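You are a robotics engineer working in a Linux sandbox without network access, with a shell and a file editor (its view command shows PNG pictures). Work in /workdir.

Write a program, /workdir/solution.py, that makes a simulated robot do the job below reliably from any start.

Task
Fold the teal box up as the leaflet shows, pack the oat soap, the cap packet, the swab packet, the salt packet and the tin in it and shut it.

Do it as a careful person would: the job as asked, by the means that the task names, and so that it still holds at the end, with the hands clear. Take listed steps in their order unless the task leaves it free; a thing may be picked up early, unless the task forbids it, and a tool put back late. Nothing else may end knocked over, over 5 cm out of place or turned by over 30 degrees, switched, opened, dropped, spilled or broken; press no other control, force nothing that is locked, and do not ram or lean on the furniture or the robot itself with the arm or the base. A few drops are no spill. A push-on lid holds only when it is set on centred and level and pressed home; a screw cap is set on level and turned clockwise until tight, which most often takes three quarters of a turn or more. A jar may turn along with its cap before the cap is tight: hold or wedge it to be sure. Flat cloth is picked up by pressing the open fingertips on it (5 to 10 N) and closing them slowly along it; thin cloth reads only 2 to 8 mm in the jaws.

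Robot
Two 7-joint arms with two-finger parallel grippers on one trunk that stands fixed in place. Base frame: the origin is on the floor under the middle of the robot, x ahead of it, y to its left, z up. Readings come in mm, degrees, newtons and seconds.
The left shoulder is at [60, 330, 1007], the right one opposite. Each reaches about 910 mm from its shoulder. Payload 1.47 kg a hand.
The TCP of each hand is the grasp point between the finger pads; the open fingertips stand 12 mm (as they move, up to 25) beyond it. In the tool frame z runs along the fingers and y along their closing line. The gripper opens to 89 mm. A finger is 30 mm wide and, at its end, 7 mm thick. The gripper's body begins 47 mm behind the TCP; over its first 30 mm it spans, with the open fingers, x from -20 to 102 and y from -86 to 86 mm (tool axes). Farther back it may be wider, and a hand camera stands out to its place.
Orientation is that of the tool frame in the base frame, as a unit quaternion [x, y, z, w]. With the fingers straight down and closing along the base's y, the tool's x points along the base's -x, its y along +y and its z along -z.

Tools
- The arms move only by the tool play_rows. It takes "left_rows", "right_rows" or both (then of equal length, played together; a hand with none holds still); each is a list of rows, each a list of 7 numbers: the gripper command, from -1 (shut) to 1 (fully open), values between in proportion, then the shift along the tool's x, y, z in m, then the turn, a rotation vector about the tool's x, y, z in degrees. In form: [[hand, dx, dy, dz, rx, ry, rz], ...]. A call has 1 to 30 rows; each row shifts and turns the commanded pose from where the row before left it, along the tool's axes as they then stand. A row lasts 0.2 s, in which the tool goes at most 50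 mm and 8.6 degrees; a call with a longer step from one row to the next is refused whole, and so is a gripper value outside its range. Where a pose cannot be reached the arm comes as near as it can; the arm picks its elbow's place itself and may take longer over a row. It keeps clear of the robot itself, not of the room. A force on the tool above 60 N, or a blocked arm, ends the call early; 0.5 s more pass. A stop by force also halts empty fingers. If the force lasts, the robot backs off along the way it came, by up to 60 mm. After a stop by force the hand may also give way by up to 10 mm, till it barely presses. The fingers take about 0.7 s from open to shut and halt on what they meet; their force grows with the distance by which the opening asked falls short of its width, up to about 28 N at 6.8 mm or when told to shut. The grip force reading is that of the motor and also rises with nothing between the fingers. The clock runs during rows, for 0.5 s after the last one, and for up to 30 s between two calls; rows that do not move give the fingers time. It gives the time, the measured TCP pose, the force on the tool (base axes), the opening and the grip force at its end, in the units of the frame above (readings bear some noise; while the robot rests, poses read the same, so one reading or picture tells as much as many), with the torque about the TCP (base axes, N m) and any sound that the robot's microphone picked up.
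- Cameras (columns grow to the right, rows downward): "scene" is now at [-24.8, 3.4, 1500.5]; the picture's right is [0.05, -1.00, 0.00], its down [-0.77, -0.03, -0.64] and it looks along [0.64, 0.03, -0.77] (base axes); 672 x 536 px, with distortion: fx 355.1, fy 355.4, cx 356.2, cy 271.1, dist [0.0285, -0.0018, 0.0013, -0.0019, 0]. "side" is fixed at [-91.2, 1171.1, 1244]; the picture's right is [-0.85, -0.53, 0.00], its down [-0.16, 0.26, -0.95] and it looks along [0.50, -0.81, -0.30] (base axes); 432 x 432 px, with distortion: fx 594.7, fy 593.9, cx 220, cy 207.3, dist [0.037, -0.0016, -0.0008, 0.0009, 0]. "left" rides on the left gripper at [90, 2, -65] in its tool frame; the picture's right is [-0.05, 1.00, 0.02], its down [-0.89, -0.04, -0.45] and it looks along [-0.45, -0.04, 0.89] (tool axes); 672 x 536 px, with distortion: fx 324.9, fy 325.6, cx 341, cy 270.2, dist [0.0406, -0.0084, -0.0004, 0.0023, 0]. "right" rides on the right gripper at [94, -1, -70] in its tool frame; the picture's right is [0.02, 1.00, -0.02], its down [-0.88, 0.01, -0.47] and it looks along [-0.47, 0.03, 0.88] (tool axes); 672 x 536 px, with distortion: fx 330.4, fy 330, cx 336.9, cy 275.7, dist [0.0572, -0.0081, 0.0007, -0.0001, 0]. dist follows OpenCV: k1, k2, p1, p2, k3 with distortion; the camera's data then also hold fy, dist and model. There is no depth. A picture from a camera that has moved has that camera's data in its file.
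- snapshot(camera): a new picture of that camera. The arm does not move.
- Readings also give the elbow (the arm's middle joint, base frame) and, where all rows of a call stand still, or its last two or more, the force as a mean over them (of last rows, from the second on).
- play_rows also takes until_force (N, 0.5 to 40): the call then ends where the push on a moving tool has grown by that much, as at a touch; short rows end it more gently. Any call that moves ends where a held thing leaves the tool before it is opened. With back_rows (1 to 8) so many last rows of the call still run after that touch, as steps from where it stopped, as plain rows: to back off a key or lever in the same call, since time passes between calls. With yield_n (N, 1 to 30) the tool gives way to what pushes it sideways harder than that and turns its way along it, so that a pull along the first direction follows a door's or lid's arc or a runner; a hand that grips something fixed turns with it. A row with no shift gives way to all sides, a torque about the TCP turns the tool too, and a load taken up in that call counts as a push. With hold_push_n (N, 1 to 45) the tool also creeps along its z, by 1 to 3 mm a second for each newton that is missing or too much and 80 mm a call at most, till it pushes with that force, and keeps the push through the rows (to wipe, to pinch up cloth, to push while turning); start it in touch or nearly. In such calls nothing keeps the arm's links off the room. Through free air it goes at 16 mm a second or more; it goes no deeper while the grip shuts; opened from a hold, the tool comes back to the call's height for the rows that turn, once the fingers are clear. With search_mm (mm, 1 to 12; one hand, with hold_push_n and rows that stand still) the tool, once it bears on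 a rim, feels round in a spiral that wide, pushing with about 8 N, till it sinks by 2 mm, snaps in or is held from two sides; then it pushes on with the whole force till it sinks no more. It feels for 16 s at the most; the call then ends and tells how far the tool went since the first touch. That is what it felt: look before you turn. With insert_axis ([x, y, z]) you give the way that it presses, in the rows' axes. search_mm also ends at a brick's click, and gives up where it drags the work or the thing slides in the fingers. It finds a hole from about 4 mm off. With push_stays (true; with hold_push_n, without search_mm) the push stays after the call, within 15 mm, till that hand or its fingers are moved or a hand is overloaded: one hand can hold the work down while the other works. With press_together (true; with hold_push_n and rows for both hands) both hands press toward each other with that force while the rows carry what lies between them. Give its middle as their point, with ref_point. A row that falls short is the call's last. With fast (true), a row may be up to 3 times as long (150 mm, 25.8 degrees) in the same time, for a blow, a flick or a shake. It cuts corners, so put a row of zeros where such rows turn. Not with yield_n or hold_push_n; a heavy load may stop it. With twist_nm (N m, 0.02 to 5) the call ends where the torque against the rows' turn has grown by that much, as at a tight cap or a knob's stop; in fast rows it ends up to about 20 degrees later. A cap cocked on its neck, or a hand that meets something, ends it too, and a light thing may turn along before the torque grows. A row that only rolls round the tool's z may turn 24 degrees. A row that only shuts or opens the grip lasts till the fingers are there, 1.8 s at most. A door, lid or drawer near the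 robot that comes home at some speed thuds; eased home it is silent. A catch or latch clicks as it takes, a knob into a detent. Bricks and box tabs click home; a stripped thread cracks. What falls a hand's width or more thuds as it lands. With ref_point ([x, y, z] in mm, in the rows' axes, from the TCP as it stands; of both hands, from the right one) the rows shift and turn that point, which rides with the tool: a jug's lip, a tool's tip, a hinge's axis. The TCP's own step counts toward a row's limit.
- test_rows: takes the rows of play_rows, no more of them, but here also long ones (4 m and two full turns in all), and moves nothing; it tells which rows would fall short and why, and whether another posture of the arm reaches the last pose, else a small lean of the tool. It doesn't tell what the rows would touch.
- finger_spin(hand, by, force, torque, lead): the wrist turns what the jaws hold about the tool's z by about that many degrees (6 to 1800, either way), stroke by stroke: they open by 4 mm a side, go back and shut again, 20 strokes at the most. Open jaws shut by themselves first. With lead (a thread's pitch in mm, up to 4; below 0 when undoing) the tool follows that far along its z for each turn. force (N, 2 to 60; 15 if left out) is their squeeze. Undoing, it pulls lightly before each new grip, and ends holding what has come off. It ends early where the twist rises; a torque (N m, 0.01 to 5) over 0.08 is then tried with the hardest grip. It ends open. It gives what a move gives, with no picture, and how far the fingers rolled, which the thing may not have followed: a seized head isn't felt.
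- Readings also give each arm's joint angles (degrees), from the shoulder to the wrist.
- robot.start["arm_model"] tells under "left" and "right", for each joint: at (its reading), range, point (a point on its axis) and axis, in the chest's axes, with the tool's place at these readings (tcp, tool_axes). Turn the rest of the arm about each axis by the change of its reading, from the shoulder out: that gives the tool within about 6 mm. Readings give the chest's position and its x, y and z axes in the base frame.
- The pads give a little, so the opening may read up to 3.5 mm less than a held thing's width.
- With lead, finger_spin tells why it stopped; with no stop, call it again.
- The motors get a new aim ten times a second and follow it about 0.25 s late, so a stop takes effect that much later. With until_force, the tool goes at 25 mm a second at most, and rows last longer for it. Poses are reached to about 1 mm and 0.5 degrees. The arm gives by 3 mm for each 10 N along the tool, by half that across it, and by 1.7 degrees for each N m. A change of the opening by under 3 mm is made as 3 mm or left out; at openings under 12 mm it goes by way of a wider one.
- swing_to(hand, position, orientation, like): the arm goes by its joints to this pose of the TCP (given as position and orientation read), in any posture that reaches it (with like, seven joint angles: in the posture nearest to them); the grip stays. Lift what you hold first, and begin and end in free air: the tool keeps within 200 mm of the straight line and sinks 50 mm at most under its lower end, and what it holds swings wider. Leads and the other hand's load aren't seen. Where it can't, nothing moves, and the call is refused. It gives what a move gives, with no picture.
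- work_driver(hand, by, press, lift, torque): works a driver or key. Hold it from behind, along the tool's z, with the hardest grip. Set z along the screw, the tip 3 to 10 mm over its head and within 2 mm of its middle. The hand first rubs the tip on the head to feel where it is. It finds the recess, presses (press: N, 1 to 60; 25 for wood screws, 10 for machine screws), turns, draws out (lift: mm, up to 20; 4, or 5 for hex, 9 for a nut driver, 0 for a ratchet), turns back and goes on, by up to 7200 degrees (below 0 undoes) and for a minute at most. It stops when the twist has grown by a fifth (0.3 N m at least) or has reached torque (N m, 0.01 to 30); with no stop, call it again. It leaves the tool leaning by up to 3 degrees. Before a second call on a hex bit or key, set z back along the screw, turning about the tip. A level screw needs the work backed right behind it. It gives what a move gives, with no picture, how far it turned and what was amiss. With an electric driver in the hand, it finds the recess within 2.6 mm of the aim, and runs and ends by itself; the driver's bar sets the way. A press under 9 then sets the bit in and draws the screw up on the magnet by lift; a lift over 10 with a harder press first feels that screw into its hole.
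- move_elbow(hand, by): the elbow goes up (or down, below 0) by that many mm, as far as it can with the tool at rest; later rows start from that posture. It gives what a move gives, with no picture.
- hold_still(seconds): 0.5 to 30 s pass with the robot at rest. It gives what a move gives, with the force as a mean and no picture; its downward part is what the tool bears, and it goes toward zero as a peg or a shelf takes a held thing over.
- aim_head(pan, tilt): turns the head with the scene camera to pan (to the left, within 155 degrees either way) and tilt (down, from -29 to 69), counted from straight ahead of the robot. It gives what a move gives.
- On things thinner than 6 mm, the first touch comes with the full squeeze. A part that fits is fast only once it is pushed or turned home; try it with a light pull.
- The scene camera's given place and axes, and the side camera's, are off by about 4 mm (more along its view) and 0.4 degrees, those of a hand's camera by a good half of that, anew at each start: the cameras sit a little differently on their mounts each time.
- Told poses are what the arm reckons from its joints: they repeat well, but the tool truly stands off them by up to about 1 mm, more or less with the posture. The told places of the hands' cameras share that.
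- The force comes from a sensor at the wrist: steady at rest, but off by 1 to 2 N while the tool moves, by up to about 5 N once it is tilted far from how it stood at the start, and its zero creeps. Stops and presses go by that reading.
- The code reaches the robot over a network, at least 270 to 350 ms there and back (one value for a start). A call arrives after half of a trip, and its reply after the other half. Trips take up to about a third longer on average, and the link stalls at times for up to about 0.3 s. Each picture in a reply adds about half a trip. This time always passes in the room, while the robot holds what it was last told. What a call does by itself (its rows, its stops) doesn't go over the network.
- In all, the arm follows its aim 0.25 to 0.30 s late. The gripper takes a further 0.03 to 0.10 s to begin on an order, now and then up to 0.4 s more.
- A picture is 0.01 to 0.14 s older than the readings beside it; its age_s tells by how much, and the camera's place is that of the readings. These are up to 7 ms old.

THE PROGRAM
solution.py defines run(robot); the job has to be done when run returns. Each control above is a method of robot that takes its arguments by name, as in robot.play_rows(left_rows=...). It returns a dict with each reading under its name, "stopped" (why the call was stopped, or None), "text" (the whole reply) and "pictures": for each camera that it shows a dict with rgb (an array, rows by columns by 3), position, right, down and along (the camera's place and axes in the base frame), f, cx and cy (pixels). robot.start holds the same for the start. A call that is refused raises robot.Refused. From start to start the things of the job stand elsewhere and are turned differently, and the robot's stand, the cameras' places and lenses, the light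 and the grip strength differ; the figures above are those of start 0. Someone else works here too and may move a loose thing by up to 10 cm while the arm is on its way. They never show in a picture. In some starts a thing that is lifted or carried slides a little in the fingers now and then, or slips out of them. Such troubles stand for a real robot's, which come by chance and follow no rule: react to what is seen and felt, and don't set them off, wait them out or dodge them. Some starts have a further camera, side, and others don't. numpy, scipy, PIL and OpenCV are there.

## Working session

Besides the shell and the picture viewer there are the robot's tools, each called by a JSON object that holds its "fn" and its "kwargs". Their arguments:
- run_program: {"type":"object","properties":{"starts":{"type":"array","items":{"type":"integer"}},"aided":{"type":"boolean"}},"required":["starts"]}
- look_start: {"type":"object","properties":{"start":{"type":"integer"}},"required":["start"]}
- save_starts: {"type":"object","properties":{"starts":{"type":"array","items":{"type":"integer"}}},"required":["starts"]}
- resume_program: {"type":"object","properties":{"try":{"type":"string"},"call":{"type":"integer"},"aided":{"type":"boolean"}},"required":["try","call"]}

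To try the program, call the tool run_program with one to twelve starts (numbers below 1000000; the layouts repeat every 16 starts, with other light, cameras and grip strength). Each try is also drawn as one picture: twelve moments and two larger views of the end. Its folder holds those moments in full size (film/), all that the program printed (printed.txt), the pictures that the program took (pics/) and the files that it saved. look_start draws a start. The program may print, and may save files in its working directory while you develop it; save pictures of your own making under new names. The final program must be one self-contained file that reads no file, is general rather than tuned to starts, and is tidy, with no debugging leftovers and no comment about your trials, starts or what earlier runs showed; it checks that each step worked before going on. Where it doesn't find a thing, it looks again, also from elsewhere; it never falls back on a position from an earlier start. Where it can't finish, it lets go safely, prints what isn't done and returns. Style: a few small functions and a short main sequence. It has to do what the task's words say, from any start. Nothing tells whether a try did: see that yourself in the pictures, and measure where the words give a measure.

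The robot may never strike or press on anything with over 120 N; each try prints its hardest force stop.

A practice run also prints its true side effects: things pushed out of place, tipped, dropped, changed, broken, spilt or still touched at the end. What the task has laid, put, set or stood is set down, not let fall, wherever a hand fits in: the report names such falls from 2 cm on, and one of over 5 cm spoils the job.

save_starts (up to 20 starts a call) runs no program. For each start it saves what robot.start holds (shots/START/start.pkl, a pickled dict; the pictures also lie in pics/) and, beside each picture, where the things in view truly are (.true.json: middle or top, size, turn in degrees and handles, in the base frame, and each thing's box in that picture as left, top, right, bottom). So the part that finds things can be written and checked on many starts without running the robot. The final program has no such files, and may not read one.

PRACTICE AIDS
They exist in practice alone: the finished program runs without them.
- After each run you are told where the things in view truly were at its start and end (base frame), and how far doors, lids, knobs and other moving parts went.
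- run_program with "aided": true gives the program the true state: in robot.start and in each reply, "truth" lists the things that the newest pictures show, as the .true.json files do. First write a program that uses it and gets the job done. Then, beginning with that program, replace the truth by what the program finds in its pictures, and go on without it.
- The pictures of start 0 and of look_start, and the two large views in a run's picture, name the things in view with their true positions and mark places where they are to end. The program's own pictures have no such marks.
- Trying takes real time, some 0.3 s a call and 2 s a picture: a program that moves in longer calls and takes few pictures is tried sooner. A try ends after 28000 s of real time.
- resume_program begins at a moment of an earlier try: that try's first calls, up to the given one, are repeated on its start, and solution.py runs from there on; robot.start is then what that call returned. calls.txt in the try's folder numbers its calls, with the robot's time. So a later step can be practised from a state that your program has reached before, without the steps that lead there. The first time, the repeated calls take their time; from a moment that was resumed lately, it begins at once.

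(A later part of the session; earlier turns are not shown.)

```bash
cd /workdir && cat src/4_table.py src/5_fold.py
```

```text
# ---------------------------------------------------------------- the table and the things

LEAFLET = vec((0, 214, 0), (0, -214, 0), (154, -214, 261), (154, 214, 261))
THING_HEIGHT = 19

# A thing's usual size, its tint and how far the light may shift that.
Kind = namedtuple('Kind', 'length width tint spread')
KINDS = {
    'cap packet': Kind(50, 50, (.105, -.12), .11),
    'tin': Kind(45, 45, (.39, -.05), .175),
    'swab packet': Kind(76, 34, (.02, .01), .11),
    'oat soap': Kind(63, 43, (.235, .12), .14),
    'salt packet': Kind(56, 40, (-.045, -.165), .115),
}


def find_table(scene, close_views, blank):
    """A frame on the table's near edge, and how far the table goes to either side."""
    lines = [view.lines() * (cv2.dilate(tealness(view), np.ones((7, 7))) < .5)[..., None]
             for view in (scene, *close_views)]
    finds = []
    for yaw in np.arange(-16, 16, .25):
        frame = Frame((blank.origin[2] - CARD / 2) * UP, yaw)
        depths = np.arange(210, frame.local(blank.world((0, 75, 0)))[0] - 20)
        grid = frame.grid(depths, np.arange(-560, 560, 10))
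        seen = [view.along(image, grid, frame.axes[:, 1]).mean(1) for view, image in zip((scene, *close_views), lines)]
        scores = seen[0] * (np.mean(seen[1:], 0).clip(0) + .03)
        finds.append((scores.max(), frame.moved((depths[scores.argmax()], 0, 0))))
    table, edges = max(finds, key=lambda find: find[0])[1], np.linalg.norm(lines[0], axis=2)
    sides = []
    for across in np.arange(-400, -860, -2), np.arange(400, 860, 2):
        lines = np.percentile(scene.sample(edges, table.grid(np.arange(20, 500, 10), across)), 25, 0)
        sides.append(across[np.argmax(lines > .3 * lines.max() + .7 * np.median(lines[:50]))])
    return table, sides


def find_leaflet(view, table):
    edges, points = cv2.GaussianBlur(view.edges(), (0, 0), 1), rim([LEAFLET], 25)[0]
    places = table.grid(np.arange(260, 520, 5), np.arange(-400, 400, 5)).reshape(-1, 1, 3)
    yaws = np.arange(-30, 31, 1.5)
    turn, place = best([view.sample(edges, places + spin(UP, yaw).apply(points)).mean(1) for yaw in yaws])
    return Frame(places[place, 0], yaws[turn])


Thing = namedtuple('Thing', 'score name frame length width')


def footprint(thing):
    if thing.name == 'tin':
        return vec(*[(*ray(angle), 0) for angle in range(0, 360, 45)]) * thing.width / 2
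    return vec((1, 1, 0), (-1, 1, 0), (-1, -1, 0), (1, -1, 0)) * (thing.length / 2, thing.width / 2, 0)


def spot_thing(view, name, centre, radius):
    """Where four edges of the thing's size close round its colour, near a point of the table."""
    kind, span, finds = KINDS[name], np.arange(-radius, radius), []
    light, straight = np.log(view.rgb + 20), .4 if name == 'tin' else .85
    tinted = np.max([weight * np.exp(-(np.linalg.norm(view.tint - full * vec(*kind.tint), axis=2) / kind.spread) ** 4)
                     for full, weight in ((1.1, 1), (.85, 1), (.55, .6))], 0)    # glare pales it
    tinted = np.float32(tinted * np.interp(view.rgb.max(2), (50, 110), (0, 1)))

    def mean(image, length, width):
        return cv2.blur(image, (int(width) | 1, int(length) | 1))

    for yaw in range(-90, 90, 3):
        grid = Frame(centre, yaw).grid(span, span)
        pixels = view.project(grid + THING_HEIGHT * UP)
        slopes = [np.linalg.norm(slope, axis=2) for slope in np.gradient(pick(light, pixels), axis=(0, 1))]
        ends = mean(np.tanh(15 * slopes[0]), 0, straight * kind.width)
        sides = mean(np.tanh(15 * slopes[1]), straight * kind.length, 0)
        colour = mean(pick(tinted, pixels), *vec(*kind[:2]) * max(straight, .7))
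        for scale in np.arange(.9, 1.11, .034):
            long, wide = (round(scale * size / 2) for size in kind[:2])
            scores = colour * (np.roll(ends, long, 0) * np.roll(ends, -long, 0)
                               * np.roll(sides, wide, 1) * np.roll(sides, -wide, 1)) ** .25
            spot = best(scores)
            finds.append(Thing(scores[spot], name, Frame(grid[spot], yaw), scale * kind.length, scale * kind.width))
    return max(finds, key=lambda thing: thing.score)


def find_things(view, grid, hidden):
    """Rough places of the things: printed blobs on a 3 mm grid over the table, told apart by tint."""
    pixels = view.project(grid + THING_HEIGHT / 2 * UP)
    free = pick(cv2.dilate(np.maximum(hidden, tealness(view) > .5), np.ones((3, 3))), pixels) < .1
    plan = pick(view.rgb, pixels)
    tints = cv2.GaussianBlur(pick(view.tint, pixels), (0, 0), 2)
    plan[~free] = np.median(plan[free], 0)
    change = np.log((plan + 20) / (cv2.medianBlur(np.uint8(plan), 51) + 20.))
    odd = np.tanh(9 * np.linalg.norm(change - .8 * change.mean(2, keepdims=True), axis=2)) * free
    printed = cv2.GaussianBlur(pick(view.edges(), pixels) * free, (0, 0), 5)
    places, costs = [], []
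    for _ in range(10):
        blobs = cv2.GaussianBlur(odd, (0, 0), 5, borderType=cv2.BORDER_CONSTANT) * printed ** .7
        spot = best(blobs)
        places.append(grid[spot])
        costs.append([np.linalg.norm(tints[spot] - kind.tint) / kind.spread - 2 * np.log(blobs[spot] + .01)
                      for kind in KINDS.values()])
        odd[np.linalg.norm(grid - grid[spot], axis=2) < 42] = 0
    return dict(zip(KINDS, vec(*places)[linear_sum_assignment(np.transpose(costs))[1]]))


# ---------------------------------------------------------------- folding

def slope(out, angle):
    """The direction of a panel that points `out` when flat, folded up by an angle."""
    return vec(*ray(out) * ray(angle)[0], ray(angle)[1])


def between(start, goal):
    return [start._replace(origin=start.origin + f * (goal.origin - start.origin),
                           yaw=start.yaw + f * (goal.yaw - start.yaw)) for f in np.linspace(0, 1, 15)]


def draw_near(box, name, slack=7):
    """Drag the box to the station by a side that stands."""
    def grip(frame, gap=0):
        return frame.pose((84.5 * np.sign(PANELS[name].hinge[0]), 30, 30), tool(90), gap=gap)

    arm, station, ends = box.front, box.site.station, vec((0, -150, 0), (0, 310, 0))
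    box.overlook()
    for _ in range(4):
        if np.all(abs(station.local(box.frame.world(ends)) - ends) < vec(1, 3, 1) * slack):
            return
        box.stand_by(box.rear)
        box.visit(arm, grip(box.frame, 36))
        arm.follow(grip(box.frame), dwell=1)
        arm.follow(*map(grip, between(box.frame, station)))
        arm.follow(grip(station, 36), dwell=.6)
        box.frame = station
        box.overlook()
    raise Trouble('the box does not follow the hand')


def look_over(box, _):
    """See that the box has not strayed from the station, if it has a side to be dragged by."""
    side = max(('far side', 'near side'), key=box.angles.get)
    if box.angles[side] > 70 and box.angles['lid'] < 20:
        draw_near(box, side, 18)
    else:
        box.overlook()


def side_on(out, corner):
    """The turn that offers a panel the narrow side of the fingers above this corner."""
    return tool(out if corner is HEEL else out + 180, 3, out + 180)


def catch_edge(arm, outward):
    """Slide the fingers along the table until they push against the card's edge."""
    arm.follow(arm.moved(-5 * UP, pace=3))
    for _ in range(2):
        if arm.force()[2] < 2.5:
            arm.follow(arm.moved(-arm.give(4 * UP) - .5 * UP, pace=3))
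    down = 4.5 if arm.force()[2] >= 2.5 else 0    # no table lies under an overhanging edge
    for _ in range(8):
        arm.bear(9.5 * outward + down * UP)
        if arm.force() @ outward - arm.force()[2] > 7.5 - down:
            return
    raise Trouble('the fingers did not catch the edge of the card')


def prise(box, arm, hinge, out, length, corner):
    """Rub a flat panel up by its edge: first a little, which gives a better hold, then far."""
    def rub(a):
        along, across = (box.frame.axes @ slope(out, a + quarter) for quarter in (0, 90))
        push = np.interp(a, (25, 66), (10, 7)) * along - across
        return arm.moved(pivot + length * along - arm.give(push) - arm.tcp)

    def beside(a, clear=14):
        return box.pose(hinge + (length + clear) * slope(out, a), side_on(out, corner), corner)

    box.visit(arm, beside(3, 9))
    outward = box.frame.axes @ slope(out, 0)
    for angle in 17, 66:
        catch_edge(arm, outward)
        pivot = arm.tcp + arm.give(arm.force()) - length * outward
        hinge = hinge + ((arm.where(corner) - box.frame.world(hinge)) @ outward - length) * slope(out, 0)
        arm.follow(*map(rub, (0, 3, *steps(7, angle, 7))), dwell=.6)
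        arm.follow(*map(beside, steps(angle, 8, 25)), beside(3, 5))


def push_over(box, arm, hinge, out, length, corner, angle, dwell):
    """Fold a half raised panel on from outside, far enough to make up for its springing back."""
    def pose(a, clear=0):
        reach = length * slope(out, a) - 14 * UP if a <= 90 else (length - 14) * slope(out, a) + 1.5 * UP
        return box.pose(hinge + reach + clear * slope(out, 0), side_on(out, corner), corner)

    arm.follow(pose(22, 16), *map(pose, steps(22, angle, 8)), dwell=dwell)
    arm.follow(*map(pose, steps(angle, .43 * angle, 12)))


# Where the card is pinned, where along the crease it is prised and pushed, how far, and where it is to rest.
FOLDS = {
    'near side': ((52, 55), 50, -20, 158, 90),
    'far side': ((-52, 55), 50, -20, 158, 90),
    'far wing': ((-55, 236), 242, 279, 166, 97),
    'near wing': ((50, 236), 242, 279, 166, 97),
    'flap': ((0, 228), 0, 0, 94, 50),
}


def fold_up(box, name):
    part, ((across, pinned), prised, pushed, angle, rest) = PANELS[name], FOLDS[name]
    corner, dwell = (HEEL, 1) if name == 'flap' else (TOE, 4.5)
    end = -1 if 'side' in name else 1
    if end < 0 and (box.frame.axes @ part.hinge)[1] * box.rear.side > 35:    # it faces the rear arm
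        end, pinned, prised, pushed = 1, -pinned, -prised, -pushed
    worker, helper = (box.rear, box.front)[::end]
    hinge = part.hinge + (0, pushed, 0)
    box.stand_by(worker, {0: -125 * end, 90: 90, 180: 0}[part.out])
    box.pin(helper, across, pinned)
    if box.angles[name] < 22:
        prise(box, worker, part.hinge + (0, prised, 0), part.out, part.length, corner)
        box.angles[name] = 32
        box.locate(15, np.inf)
    else:
        box.visit(worker, box.pose(hinge + 68 * slope(part.out, 0) + 8 * UP, side_on(part.out, corner), corner))
    push_over(box, worker, hinge, part.out, part.length, corner, angle + box.overfold[name], dwell)
    box.angles.update({ear: -20 for ear in PANELS if PANELS[ear].parent == name})    # the floor bends them back
    box.check(worker, name, rest)


def touch_up(box, name):
    if box.measure(name, box.overlook()) < FOLDS[name][-1] - 9:
        fold_up(box, name)


def fold_in(box, name):
    """Sweep an ear inward, low and near its tip so that its side wall stays up."""
    def pose(a, clear=0):
        along, inward = ray(a)
        reach = (side * (.6 - 43 * inward + 8 * np.clip(4 * along, -1, 1) + clear), end * (43 * along + 15), 9)
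        return box.pose(part.hinge + reach, tool(part.out))

    part = PANELS[name]
    side, end = np.sign(part.hinge[:2])
    worker, helper = (box.rear, box.front)[::int(end)]
    if helper.force()[2] < 15:
        box.stand_by(worker)
        box.pin(helper, 0, -45 * end, 22)
    angle = 155 + 3 * end + box.overfold[name]
    box.visit(worker, pose(0, 52))
    worker.follow(*map(pose, steps(0, angle, 12)), dwell=2.4)
    worker.follow(*map(pose, steps(angle, 55, 15)), box.pose((0, 155 * end, 60), tool(part.out), pace=25))
    box.check(worker, name, 87, 12)


def square_up(box, name):
    """Stand a side upright again after its ears have pulled it outward."""
    away, upright = (box.pose((x * np.sign(PANELS[name].hinge[0]), 40, 30), tool(90, 15, 90)) for x in (135, 92))
    if box.front.force()[2] < 15:
        box.pin(box.front, 0, -45, 22)
    box.visit(box.rear, away)
    box.rear.follow(upright, dwell=.4)
    box.rear.follow(away)
    box.check(box.rear, name, 90, 7)


def over_front(box, way):
    """Poses over the front panels, from (y, z, lean) of the fingers' leading edge."""
    return [box.pose((0, y, z), tool(-90, lean, -90), HEEL, pace=7) for y, z, lean in way]


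def pin_for_front(box):
    if box.rear.force()[2] < 15:
        box.stand_by(box.front)
        box.pin(box.rear, 0, 55, 25)


def wedge_up(box, name):
    """Prise the inner wall up, then get under it and drive the front wall up with it."""
    wedge = (-210, 13, 24), (-172, 13, 24), (-161, 34, 28), (-138, 60, 28), (-108, 73, 28), (-81, 74, 25), (-66, 71, 15)
    pin_for_front(box)
    if sum(map(box.angles.get, creases(name))) < 20:
        prise(box, box.front, vec(0, -146, 0), -90, 51.5, HEEL)
    else:
        box.visit(box.front, *over_front(box, wedge[:1]))
    box.front.follow(*over_front(box, wedge), dwell=1)
    box.front.follow(*over_front(box, [(-90, 85, 20), (-160, 80, 20)]))
    box.angles.update({'wall top': 0, name: 29})
    box.check(box.front, 'front wall', 44, 15)


def crease(box, name):
    """Press on the ridge, and towards the ears, until the narrow top of the double wall lies over."""
    way = (-145, 56, 20), (-128, 57, 20), (-103, 67, 20), (-80, 67, 15), (-76, 60.5, 2)
    arm = box.front
    pin_for_front(box)
    box.visit(arm, *over_front(box, [(-160, 60, 20)]))
    arm.follow(*over_front(box, way))
    for newtons in 9, 12, 22, 28:
        arm.bear(newtons * box.frame.axes @ (0, -.42, 1), dwell=.4)
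    for _ in range(8):
        ridge = arm.where()[2]
        arm.bear(36 * box.frame.axes @ (0, -.3, 1), dwell=4)
        if arm.where()[2] > ridge - .25:
            break
    if not 51 < box.frame.local(arm.where())[2] < 56.5:
        raise Trouble(f'the {name} did not give way')
    box.angles.update({name: 52, 'inner wall': 25})
    box.check(arm, 'front wall', 50, 15)


def roll_over(box, name):
    """Close the open jaws over the double wall, which rolls the inner wall down, and press its tabs home."""
    def pose(wall, depth, lean, gap):
        point = PANELS['front wall'].hinge + (54 - depth) * slope(-90, wall) + slope(-90, wall - 90)
        return box.pose(point, tool(0, lean, -90), vec(0, max(gap, 6) / 2, finger_length(gap)), gap)

    def press_home(*forces):
        for newtons in forces:
            if not box.rig.clicks:
                arm.bear(newtons * UP, dwell=2)

    way = (30, 0, 40, 80), (55, 12, 45, 80), (88, 12, 45, 80), (89, 14, 45, 55), (90, 34, 45, 52), \
        (90, 38, 35, 40), (90, 38, 17, 28), (90, 42, 6, 16), (90, 44, 0, 16)
    arm = box.front
    pin_for_front(box)
    box.visit(arm, pose(*way[0]), 130)
    arm.follow(*[pose(*row) for row in blend(way, 5)])
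    for _ in range(8):
        if arm.read('finger_gap') > 7:    # the tabs scrape over the floor
            arm.follow(pose(90, 44, 0, 0), dwell=2.4)
    press_home(20, 30, 36, 40)
    arm.follow(arm.eased()._replace(pace=4))
    arm.follow(arm.moved(gap=24), dwell=.6)
    box.angles.update({'wall top': 90, name: 90})
    box.check(arm, 'front wall', 90)
    box.visit(arm, box.pose((0, -86, 60), tool(-90)))
    press_home(15, 25, 35, 40, 40, 40)
    if not box.rig.clicks:
        raise Trouble('the tabs did not click home')


def hold_ridge(box, newtons):
    box.visit(box.front, box.pose((0, -135, 72), tool(-90, 30, -90)))
    box.front.feel_to(box.pose((0, -91, 60), tool(-90, 30, -90)))
    box.front.press(newtons)
    box.locate(8)


def behind_lid(box, way):
    """Poses behind the lid, from (angle, distance, lean) about the back wall's crease."""
    return [box.pose(PANELS['back wall'].hinge + distance * slope(90, angle), tool(90, lean, 90), HEEL, pace=14)
            for angle, distance, lean in way]


UNDER_LID = (32, 300, 28), (8, 270, 28), (7, 205, 28), (25, 185, 40), (50, 170, 50), (75, 160, 40)


def swing_up(box, name):
    """Crease the back wall by swinging the lid on its near wing, then push it upright."""
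    def grip(angle, gap=0, up=0):
        swing = spin((1, 0, 0), angle)
        return box.pose(PANELS['back wall'].hinge + swing.apply((-78.5, 129, 18 + up)),
                        swing * spin((0, 1, 0), 6) * tool(90, 24, 90), gap=gap)

    arm, start = box.rear, max(box.angles[name], 0)
    box.stand_by(arm)
    hold_ridge(box, 15)
    box.visit(arm, grip(start, 36), 110 + 3 * start)
    arm.follow(grip(start), dwell=1)
    arm.follow(*map(grip, steps(start, 70, 4)), dwell=2)
    arm.follow(*map(grip, steps(70, 27, 4)))
    arm.follow(grip(27, 36), dwell=1)
    arm.follow(grip(27, 36, 50), *behind_lid(box, [(50, 270, 10), *UNDER_LID, (97, 160, 20)]), dwell=3)
    arm.follow(*behind_lid(box, [(70, 170, 40), (45, 190, 45), (22, 215, 35), (22, 290, 30)]))
    box.angles[name] = 32
    if box.measure(name, box.overlook(np.inf)) < 20:
        raise Trouble(f'the {name} sprang back too far')


def on_lid(angle, along, inside=-1):
    """A point by the lid, which has swung by an angle from lying flat, on the upright back wall."""
    return PANELS['back wall'].hinge + 54 * UP + along * slope(90, angle) + inside * slope(90, angle + 90)


def over_lid(box, angles, along, leans):
    return [box.pose(on_lid(angle, along), tool(90, np.interp(angle, angles, leans), 90), HEEL, pace=8)
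            for angle in steps(*angles, 3)]


def tuck_flap(box):
    """The rear fingers' end lies flat on the lid's root, which holds the box and sets the lid's angle.

    The front fingers push the flap's tip past the front wall, and it slides in along them.
    """
    def rock(start, end):
        rear.follow(*[Pose(rear.tcp + rear.turn.apply(TIP), box.pose(UP, tool(90, 180 - angle, 90)).turn)
                      for angle in steps(start, end, 1)], dwell=1)

    def steer(flap, clear=0):
        tip = on_lid(158, *((166.7, 0) + 46.2 * ray(flap)))
        return box.pose(tip - (0, clear, 13), tool(-90, np.interp(flap, (70, 100), (-8, 2)), -90), HEEL)

    rear, front = box.rear, box.front
    front.follow(front.eased(1.3), box.pose((0, -170, 75), tool(-90, 30, -90)))
    rock(153, 158)
    rear.press(20)
    front.feel_to(steer(45, 30), *map(steer, steps(45, 100, 5)))
    rock(158, 172)
    front.follow(steer(100, 70))
    rock(172, 179)
    rear.follow(rear.eased(1.2), rear.moved(40 * UP))


def shut(box, name):
    """Push the lid over, tuck its flap in, and press it down."""
    arm = box.rear
    box.stand_by(arm)
    hold_ridge(box, 10)
    arm.follow(*behind_lid(box, [*UNDER_LID, (88, 160, 25), (86, 73, 27)]), *over_lid(box, (90, 153), 17, (27, 27)))
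    box.angles = ajar = {**box.angles, 'back wall': 85, name: 55}
    tuck_flap(box)
    arm.follow(*over_lid(box, (160, 181.5), 102, (10, 0)), dwell=3)
    arm.follow(arm.moved(30 * UP, pace=4))
    box.lift(arm, 200)
    box.angles = dict.fromkeys(PANELS, 90)
    views = box.overlook(np.inf)
    if overflow(views, box.frame, box_faces(box.angles)) > .1 or box.measure(name, views) < 84:
        box.angles = ajar
        raise Trouble(f'the {name} sprang open again')
```

```bash
cd /workdir && cat src/6_pack.py src/7_main.py; cat dev/shim.py; cat dev/hic.sh dev/sh.sh
```

```text
# ---------------------------------------------------------------- picking and placing

Site = namedtuple('Site', 'table sides leaflet station places')
Grasp = namedtuple('Grasp', 'cost pose width awry room')

# Where each thing goes in the box: x, y, and whether the jaws take it by its ends.
SLOTS = {'cap packet': (-35, 50, False), 'tin': (36, 50, False), 'swab packet': (0, -28, False),
         'oat soap': (-46, -26, True), 'salt packet': (45, -26, True)}


@cache
def hand_shape(gap):
    """Points on the edges of the hand and its camera, in the tool frame."""
    finger, knuckle = gap / 2, 52 + .38 * gap
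    flank = vec((15, finger + 7, 24), (15, finger + 12, 14), (15, finger + 15, -28), (15, knuckle, -36),
                (22, knuckle, -65), (45, 40, -85), (40, 40, -260))
    flank = np.vstack([flank, flank[::-1] * (-1, 1, 1)])
    camera = vec((30, 23, -60), (110, 23, -58), (121, 23, -80), (40, 23, -110))
    return rim([shape * (1, side, 1) for shape in (flank, camera) for side in (1, -1)], 8)[0]


def search_table(box):
    """Rough places of all the things, from the head's camera."""
    box.rig.withdraw()
    scene, (table, (right, left), leaflet, *_) = box.rig.look('scene'), box.site
    hidden = scene.cover([leaflet.world(LEAFLET), leaflet.world(LEAFLET * (1.25, 1, 0))])
    return find_things(scene, table.grid(np.arange(6, 600, 3), np.arange(right + 20, left - 20, 3)), hidden)


def look_down_at(rig, place):
    """The arm on that side, and its camera's view of the place from above."""
    arm, other = rig.arms[::1 if place[1] > 0 else -1]
    other.park()
    offset = (place - arm.shoulder)[:2]
    heading = bearing(offset) + arm.side * np.interp(np.linalg.norm(offset), (350, 550), (80, 0))
    arm.settle(Pose(place + 400 * UP, tool(heading, LENS_TILT, heading + 180), LENS))
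    arm.follow(arm.moved(gap=89))
    return arm, rig.look(arm.name)


def likely_places(box, name):
    yield box.site.places[name]
    yield search_table(box)[name]
    yield box.frame.origin
    yield from box.site.table.grid((110, 270), np.arange(-500, 501, 200)).reshape(-1, 3)


def find_thing(box, name):
    """The arm that is over the thing, the thing and its neighbours."""
    for place in likely_places(box, name):
        for _ in range(2):
            arm, view = look_down_at(box.rig, place)
            thing = spot_thing(view, name, place, 170)
            if thing.score < .58:
                break
            if np.linalg.norm(thing.frame.origin - place) < 50:
                others = [spot_thing(view, other, at, 80) for other, at in box.site.places.items()
                          if other != name and np.linalg.norm(at - place) < 200]
                apart = [np.linalg.norm(other.frame.origin - thing.frame.origin) > 25 for other in others]
                if any(other.score > thing.score for other, far in zip(others, apart) if not far):
                    break
                box.site.places[name] = thing.frame.origin
                return arm, thing, [other for other, far in zip(others, apart) if far and other.score > .4]
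            place = thing.frame.origin
    raise Trouble(f'the {name} is nowhere to be seen')


def obstacles(box, others):
    leaflet = box.site.leaflet
    faces = [leaflet.world(LEAFLET * (1, share, 1)) for share in np.linspace(.04, 1, 13)]
    faces += [leaflet.world([(0, y, 0), (154, y, 261), (193, y, 0)]) for y in (-170, 170)]
    faces += [other.frame.world(footprint(other) + z * UP) for other in others for z in (8, 19)]
    walls = rim(box_faces(box.angles), 5)[0]
    return np.vstack([rim(faces, 5)[0], box.frame.world(walls[walls[:, 2] > 5])])


def choose_grasp(arm, thing, around):
    """The best grasp: upright, wide open and as the slot asks, if room and reach allow."""
    styles = [(pitch, 22, 0, 4) for pitch in range(-35, 31, 5)] + [(0, 13, aside, 10) for aside in (-8, 0, 8)]
    grasps, around = [], KDTree(around)
    for quarter, (pitch, play, aside, height) in product(range(0, 360, 15 if thing.name == 'tin' else 90), styles):
        ends = quarter % 180 == 90 and thing.length > thing.width
        width, heading = thing.length if ends else thing.width, thing.frame.yaw + quarter
        pose = Pose(thing.frame.origin + (height + (6, 15) @ abs(ray(pitch))) * UP, tool(heading, pitch, heading),
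                    vec(aside, 0, finger_length(width) - 6), min(width + play, 89))
        tcp = pose.point - pose.turn.apply(pose.at)
        if arm.stretch(tcp, pose.turn) > 633 or not arm.can_turn_to(pose):
            continue
        swept = np.vstack([hand_shape(pose.gap) - rise * UP for rise in range(0, 280, 40)]
                          + [hand_shape(width - 8), hand_shape(width - 26)])    # no wall may come between the jaws
        room = min(30, around.query(tcp + pose.turn.apply(swept), distance_upper_bound=30)[0].min())
        awry = abs(pitch) + 20 * (ends != SLOTS[thing.name][2])
        cost = (awry + height + abs(aside) + np.interp(room, (0, 5, 15, 30), (250, 60, 2, 0)) + 6 * max(0, width - 72)
                + (pose.turn * arm.turn.inv()).magnitude() / 3.5)
        grasps.append(Grasp(cost, pose, width, awry, room))
    if not grasps:
        raise Trouble(f'the {thing.name} is out of reach')
    return min(grasps, key=lambda grasp: grasp.cost)


def pick_up(arm, thing, pose, width):
    shaft = -pose.turn.apply(UP)
    arm.follow(*[pose._replace(point=pose.point + shaft * rise / shaft[2], pace=FAST) for rise in (280, 150, 60)])
    again = spot_thing(arm.rig.look(arm.name), thing.name, thing.frame.origin, 70)
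    if again.score < .3 or np.linalg.norm(again.frame.origin - thing.frame.origin) > 18:
        raise Trouble(f'the {thing.name} has moved')
    arm.feel_to(pose)
    for gap in np.arange(width - 4, width - 15, -3.5):
        arm.follow(arm.moved(gap=gap), dwell=.8)
        if abs(arm.read('finger_gap') - width) < 10 and arm.read('finger_gap') > gap + 1.5:
            return
    raise Trouble(f'the jaws missed the {thing.name}')


def raised(route, around):
    """A route's poses, raised in a single arch over whatever is in the way of the hand and its load."""
    load = Frame(TIP).grid(range(-40, 41, 10), (-25, 0, 25)).reshape(-1, 3)
    shape, plan = np.vstack([hand_shape(route[0][2]), load]), KDTree(around[:, :2])
    lifts = []
    for tcp, turn, _ in route:
        points = tcp + turn.apply(shape)
        pairs = KDTree(points[:, :2]).sparse_distance_matrix(plan, 14, output_type='ndarray')
        lifts.append(np.max(around[pairs['j'], 2] - points[pairs['i'], 2] + 16, initial=0))
    lifts = maximum_filter1d(lifts, 3)
    lifts = np.minimum(np.maximum.accumulate(lifts), np.maximum.accumulate(lifts[::-1])[::-1])
    return [Pose(tcp + lift * UP, turn, 0 * UP, gap, 30) for (tcp, turn, gap), lift in zip(route, lifts)]


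def carry(box, arm, goal, around):
    """Take what the hand holds over a pose by the lowest way: straight, or along a lane beside the box."""
    arm.follow(arm.moved((THING_HEIGHT + 11) * UP))
    (_, start, level), (_, end, _) = box.frame.local(vec(arm.where(goal.at), goal.point))
    goal = goal._replace(point=vec(*goal.point[:2], arm.where(goal.at)[2]), gap=arm.gap, pace=20)
    turns = arm.turn, goal.turn, box.pose(UP, tool(-90)).turn
    lanes = [[goal._replace(point=box.frame.world((x, y, level)), turn=turn) for y, turn in zip((start, end), pair)]
             for x in (90, 145, 175) for pair in product(turns, turns)]
    ways = [raised(arm.route([arm.moved(), *lane, goal]), around)
            for lane in ([], *lanes) if all(map(arm.can_turn_to, lane))]
    arm.follow(*min(ways, key=lambda way: sum(pose.point[2] - arm.tcp[2] + 10 for pose in way)))


def set_down(arm, grasp):
    """Lower what the hand still holds until it stands, let go of it and rise."""
    if arm.read('finger_gap') > arm.gap + 1:
        arm.follow(arm.moved((grasp.point[2] - 6 - arm.where(grasp.at)[2]) * UP), until_force=3)
    arm.follow(arm.moved(gap=min(89, arm.read('finger_gap') + 9)), dwell=.8)
    arm.follow(arm.moved(60 * UP))
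    arm.rise(CLEAR_HEIGHT)


def outside(frame, points, x, ys):
    """How far points lie outside the strip up to x and between the ys of a frame."""
    local = frame.local(points)
    return np.hypot(np.maximum(abs(local[..., 0]) - x, 0), local[..., 1] - np.clip(local[..., 1], *ys))


def leeway(box, points):
    """How far points are from the work on the blank, on its way to the station and there."""
    station = box.site.station
    swept = [outside(frame, points, 150, (-215, 370)) for frame in between(box.frame, station)]
    return np.min([outside(box.frame, points, 180, (-40, 70)), *swept, outside(station, points, 180, (-250, 400))], 0)


def spare_spot(box, arm, name):
    table, (right, left), *_, places = box.site
    spots = table.grid(np.arange(70, 260, 10), np.arange(right + 70, left - 70, 10)).reshape(-1, 3)
    reach = np.linalg.norm((spots - arm.shoulder)[:, :2], axis=1)
    apart = np.min([np.linalg.norm(spots - at, axis=1) for other, at in places.items() if other != name], 0)
    free = (leeway(box, spots) > 70) & (300 < reach) & (reach < 690)
    costs = np.linalg.norm(spots - places[name], axis=1) + 10 * np.maximum(0, 130 - apart) + 1e4 * ~free
    return spots[np.argmin(costs)]


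def free_slot(box, thing):
    """The place and heading nearest to a thing's slot at which it fits in, along with the fingers."""
    *slot, ends = SLOTS[thing.name]
    grid = Frame(0 * UP).grid(np.arange(-120, 120), np.arange(-120, 120))
    taken = 10. * (abs(grid).max(2) > 78)
    for other in box.packed.values():
        taken += outside(other.frame, grid, other.length / 2, (-other.width / 2, other.width / 2)) == 0
    held, free = (thing.length, thing.width) if ends else (thing.width, thing.length)
    size, detour = (int(held) + 33, int(free) + 8), np.linalg.norm(grid[..., :2] - slot, axis=2)
    turned, *spot = best([25 * ends - detour - 3000 * cv2.blur(taken, size),
                          25 * (not ends) - detour - 3000 * cv2.blur(taken, size[::-1])])
    return grid[tuple(spot)], -90 * turned


def move_thing(box, arm, thing, around, grasp, slot=None):
    """Take a thing to a slot or, if there is none or the grasp is not fit for it, to a spare spot."""
    pose = grasp.pose
    if slot and not grasp.awry:
        goal = box.pose(slot[0], tool(slot[1]), pose.at)
    else:
        goal = pose._replace(point=spare_spot(box, arm, thing.name))
    try:
        pick_up(arm, thing, pose, grasp.width)
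        carry(box, arm, goal, around)
    finally:
        box.site.places[thing.name] = vec(*arm.where(pose.at)[:2], box.site.table.origin[2])
        set_down(arm, pose)


def clear_away(box, name):
    for _ in range(TRIES):
        arm, thing, others = find_thing(box, name)
        if leeway(box, thing.frame.origin) > 50:
            return
        around = obstacles(box, others)
        move_thing(box, arm, thing, around, choose_grasp(arm, thing, around))
    raise Trouble(f'the {name} is still in the way')


def nudge(box, seat):
    """Press on a thing that lies against a wall of the box, and slide it inward."""
    arm, inward = box.rear, np.clip(-seat.origin / 2, -16, 16) * (1, 1, 0)
    box.stand_by(box.front)
    box.stand_by(arm)
    hold_ridge(box, 15)
    box.visit(arm, box.pose(np.clip(seat.origin, -62, 62) + 62 * UP, tool(0)))
    arm.follow(arm.moved(-55 * UP), until_force=2)
    arm.press(5)
    arm.follow(arm.moved(box.frame.axes @ inward, pace=3))
    box.rig.withdraw()


def pack(box, name, slack=9):
    """Move a thing until it is seen in the box, clear of where the lid's wings and flap come down."""
    box.packed.pop(name, None)
    for _ in range(TRIES):
        arm, thing, others = find_thing(box, name)
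        if outside(box.frame, thing.frame.origin, 83, (-88, 86)) < 100:
            box.locate()
        around = obstacles(box, others)
        grasp, slot = choose_grasp(arm, thing, around), free_slot(box, thing)
        seat = Frame(box.frame.local(thing.frame.origin), box.frame.flip * (thing.frame.yaw - box.frame.yaw))
        astray = abs(vec(*seat.origin - slot[0], nearest(seat.yaw, 0, 90) * (name != 'tin'))).max()
        jutting = outside(box.frame, thing.frame.world(footprint(thing)), 76, (-77, 88)).max()
        cramped = grasp.room < 6 and abs(seat.origin).max() < 83
        if not jutting and (astray < slack or cramped):
            box.packed[name] = thing._replace(frame=seat)
            return
        if cramped:
            nudge(box, seat)
        else:
            move_thing(box, arm, thing, around, grasp, slot)
    raise Trouble(f'the {name} is not in its place')


def check_on(box, name):
    pack(box, name, np.inf)


# ---------------------------------------------------------------- the job

def find_blank(view):
    origin, yaw, _ = find_box(view, Frame(DESK_HEIGHT * UP), {}, 180)
    rough = Frame(origin, nearest(yaw, 0, 180), 1 if -90 <= yaw < 90 else -1)
    return align([view], [tealness(view)], rough, box_faces({}), find_height=True)[0]


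def feel_card(arm, view, blank):
    """The height of the card's middle, by a touch where nothing lies on it."""
    spots = blank.grid((0,), (0, 70, 140, 210))
    bare = spots[best(view.sample(cv2.blur(np.float32(tealness(view) > .5), (61, 61)), spots).round(1))]
    arm.follow(Pose(bare + 45 * UP, tool(90), pace=FAST))
    if not arm.follow(arm.moved(-80 * UP, pace=3), until_force=3):
        raise Trouble('the fingers did not reach the table')
    height = arm.where()[2] - CARD / 2
    arm.rise(CLEAR_HEIGHT)
    return height


def work_place(table, flip):
    """Along the table's edge, between the arms, with the near panels overhanging."""
    start = table.moved((108, 0, 0))
    return start.moved((0, -120 * flip - start.origin[1], CARD / 2))._replace(flip=flip)


def survey(rig):
    """Find the blank, take the table's height by touch, and tune the cameras on the blank."""
    rig.withdraw()
    rig.reply = rig.robot.aim_head(pan=0, tilt=52)
    blank, views = find_blank(rig.look('scene')), []
    middle = np.minimum(blank.world((0, 75, 390)), (560, 1e4, 1e4))
    for arm in rig.arms:
        for heading in 90 * arm.side, -90 * arm.side:
            arm.follow(Pose(middle + (0, heading, 0), tool(heading), LENS, 89, FAST))
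            views.append(rig.look(arm.name))
        if arm is rig.right:
            height = feel_card(arm, views[-1], blank)
        arm.park()
    scene = rig.look('scene')
    if np.linalg.norm(find_blank(scene).origin - blank.origin) > 12:
        raise Trouble('the blank has moved')
    blank.origin[2] = height
    every = [scene, *views]
    blank = align(every, [*map(tealness, every)], blank, box_faces({}), rig.camera_errors.values())[0]
    table, sides = find_table(scene, views, blank)
    box = Box(rig, Site(table, sides, find_leaflet(scene, table), work_place(table, blank.flip), {}), blank)
    box.site.places.update(search_table(box))
    return box


def plan(box):
    """The steps of the job, in the leaflet's order."""
    # The table's edge would catch the fingers where the near side is flush with it.
    flush = abs(box.site.table.local(box.frame.world((-140, 50, 0)))[0]) < 14
    first, second = ('far side', 'near side') if flush else ('near side', 'far side')
    return [*[(clear_away, name) for name in KINDS], (look_over, 'box'),
            (fold_up, first), (draw_near, first), (fold_up, second),
            *[(fold_in, f'{side} {end} ear') for end in ('front', 'back') for side in ('near', 'far')],
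            (square_up, 'far side'), (square_up, 'near side'),
            (wedge_up, 'inner wall'), (crease, 'wall top'), (roll_over, 'inner wall'),
            (fold_up, 'far wing'), (fold_up, 'near wing'), (fold_up, 'flap'),
            (touch_up, 'far wing'), (touch_up, 'near wing'), (swing_up, 'back wall'),
            *[(step, name) for step in (pack, check_on) for name in SLOTS], (look_over, 'box'), (shut, 'lid')]


def resume(box, name):
    box.search(name)
    look_over(box, name)


def persist(robot, step, recover):
    """Take a step; where it goes wrong, recover and take it anew."""
    for failures in range(TRIES):
        try:
            if failures:
                recover()
            return step()
        except (Trouble, robot.Refused) as trouble:
            print(f'A step went wrong: {trouble}.')
    raise Trouble(f'{TRIES} tries failed')


def run(robot):
    rig, undone = Rig(robot), [(survey, 'table')]
    try:
        box = persist(robot, partial(survey, rig), rig.withdraw)
        undone = plan(box)
        while undone:
            step, name = undone[0]
            persist(robot, partial(step, box, name), partial(resume, box, name))
            undone.pop(0)
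        print('The box is folded, packed and shut.')
    except Trouble:
        print('Not done:', ', '.join(f"{step.__name__.replace('_', ' ')} the {name}" for step, name in undone))
    with suppress(Trouble):
        persist(robot, rig.withdraw, rig.wait)

# ===== dev shim
import pickle, traceback, sys, os
np.set_printoptions(suppress=True, precision=1, linewidth=250, legacy='1.25')
LOG = open('log.txt', 'w'); DET = open('detail.txt', 'w'); T = {}; REC = []; G = {}
def note(*a):
    for f in (LOG, DET): print(f"[{G['spy'].n} t{G['spy'].t:.0f}]", *a, file=f, flush=True)
def tname(name):
    far, near = ('right', 'left') if abs(T['teal box']['yaw']) < 90 else ('left', 'right')
    return 'teal box ' + name.replace('far', far).replace('near', near).replace('wing', 'lid wing').replace('flap', 'lid flap')
def tangles(): return {n: T[tname(n)]['now'] for n in PANELS if T and tname(n) in T}
AB = {'far side': 'fS', 'near side': 'nS', 'far front ear': 'fFE', 'near front ear': 'nFE', 'far back ear': 'fBE', 'near back ear': 'nBE', 'front wall': 'FW', 'wall top': 'WT', 'inner wall': 'IW', 'back wall': 'BW', 'lid': 'LID', 'far wing': 'fW', 'near wing': 'nW', 'flap': 'FL'}
def tstr(fresh=False): return ' '.join(f"{AB[n]}={a:.0f}" + ('' if T[tname(n)]['n'] >= G['spy'].n - 3 else '?') for n, a in tangles().items() if abs(a) > 1.5 and T[tname(n)]['n'] >= G['spy'].n - 3 * (not fresh))
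def terr(fr):
    if not T: return fr.origin, round(fr.yaw, 1)
    t = T['teal box']; return fr.local(vec(*t['centre']) + vec(*1.2 * ray(t['yaw'] + 90), 0)), round(nearest(t['yaw'] - fr.yaw, 0, 180), 1), t['tilt']
class Spy:
    def __init__(s, r): s.r, s.n, s.t, s.start, s.Refused = r, 0, 0, r.start, r.Refused; s.take(r.start)
    def take(s, rep):
        s.t = rep.get('t', s.t)
        for t in rep.get('truth', []): T[t['name']] = dict(t, n=s.n)
    def __getattr__(s, k):
        def call(**kw):
            rep = getattr(s.r, k)(**kw); s.n += 1; s.take(rep)
            who = [f.name for f in traceback.extract_stack()[:-1] if f.name not in ('follow', 'run', '<module>', 'call', '<listcomp>', '<lambda>', 'w', '_run_code', '_run_module_as_main')][-2:]
            if k == 'snapshot':
                p = dict(rep['pictures'][kw['camera']]); p['rgb'] = cv2.imencode('.png', p['rgb'])[1]
                REC.append(dict(n=s.n, who=who, cam=kw['camera'], pic=p, truth=dict(T), box=G.get('box') and (tuple(G['box'].frame), dict(G['box'].angles)), site=G.get('box') and [dict(x) if isinstance(x, dict) else tuple(x) for x in G['box'].site], reply={a: b for a, b in G['rig'].reply.items() if a not in ('pictures', 'truth', 'text')}))
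                return rep
            extra = [l for l in rep['text'].split('\n') if not l.startswith(('t:', 'left_', 'right_', 'chest', 'head pan')) and 'joints allow' not in l and 'changed by as much' not in l]
            if extra and k == 'play_rows' and not ('until_force' in kw and rep['stopped']): note('  !!', who, ' '.join(extra)[:260])
            b = G.get('box'); o = ''
            for h in ('left', 'right'):
                if h + '_rows' in kw or kw.get('hand') == h:
                    p = rep[h + '_position'] + Rot.from_quat(rep[h + '_orientation']).apply(TIP); F = vec(*rep[h + '_force'])
                    if b: p, F = b.frame.local(p), F @ b.frame.axes
                    o += f" {h[0].upper()} {p} F{F} g{rep[h + '_finger_gap']:.0f} q{[round(q) for q in rep[h + '_joint angles']]}"
            if o: print(s.n, f't{s.t:.0f}', '/'.join(who), ' '.join(o.split()), tstr(True), terr(b.frame) if b and T else '', file=DET, flush=True)
            return rep
        return call
def print(*a, **k):
    if 'file' in k: __import__('builtins').print(*a, **k)
    else: note('PRINT', *a, '|', tstr(), sys.exc_info()[2] and [f.name for f in traceback.extract_tb(sys.exc_info()[2]) if f.name != 'w'][1:] or ''); __import__('builtins').print(*a)
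def after(owner, name, f):
    g = owner[name] if isinstance(owner, dict) else getattr(owner, name)
    def w(*a, **k):
        r = g(*a, **k); f(r, *a); return r
    w.__name__ = name
    owner.__setitem__(name, w) if isinstance(owner, dict) else setattr(owner, name, w)
GL = globals()
after(GL, 'align', lambda r, v, i, f, *a: G.update(al=(r[1], f.local(r[0].origin)[:2], round(r[0].yaw - f.yaw, 1), 'err', *terr(r[0]))))
after(GL, 'overflow', lambda r, *a: note('locate', round(r, 2), *G['al']))
after(Box, 'measure', lambda r, b, name, v: note('measure', name, r, '|', tstr()))
after(GL, 'find_thing', lambda r, b, name: note('found', name, round(r[1].score, 2), r[1].frame.origin - T[name]['centre'] if T else '', b.frame.local(r[1].frame.origin), round(r[1].frame.yaw - b.frame.yaw)))
after(GL, 'choose_grasp', lambda r, *a: G.update(gr=r))
after(GL, 'free_slot', lambda r, *a: G.update(sl=r))
_mt = move_thing
def move_thing(b, arm, t, ar, g, slot=None):
    if g.awry or g.room < 12: note('grasp awry', round(g.width), g.awry, 'room', round(g.room, 1), g.pose.at, round(g.pose.gap))
    if slot: note('slot', *slot)
    _mt(b, arm, t, ar, g, slot)
after(GL, 'survey', lambda b, rig: (G.update(box=b), note('survey', b.frame, terr(b.frame), b.site.table)))
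after(Rig, '__init__', lambda r, rig, robot: G.update(rig=rig))
_persist, _run = persist, run
def persist(robot, step, recover):
    if hasattr(step, 'func'): note('=====', step.func.__name__, *step.args[1:])
    return _persist(robot, step, recover)
def finish():
    G['rig'].look('scene'); note('END', tstr()); pickle.dump((REC, G['rig'].camera_errors), open('rec.pkl', 'wb'))
def run(robot):
    G['spy'] = robot = Spy(robot)
    try: _run(robot)
    except Exception: note(traceback.format_exc()[-700:], tstr())
    finish()
#!/bin/bash
# hiccups of a run prefix
for d in /workdir/runs/$1_start*; do echo "## $(basename $d)"; awk '/=====/{s=$0} /PRINT A|PRINT Not|!!|awry|Trace/{ if ($0 !~ /heard: click, click$/) {if (s!="") print s; s=""; if (p ~ /measure|locate/) print p; print}} {p=$0}' $d/log.txt | sed 's/A step went wrong: //; s/; the commanded pose is now the measured one//; s/ t[0-9]*\]/]/' | cut -c1-${2:-220}; done
#!/bin/bash
# shutting rows of a run
grep -E 'shut|tuck|rock|^\[.*\]    ' /workdir/runs/$1/detail.txt | sed 's/ q\[[^]]*\]//g; s/ [fn]\(FE\|BE\|S\|W\)=[0-9]*//g; s/ \(FW\|WT\|IW\)=[0-9]*//g; s/(array(//; s/  */ /g; s/ t[0-9]\+//' | cut -c1-150
```

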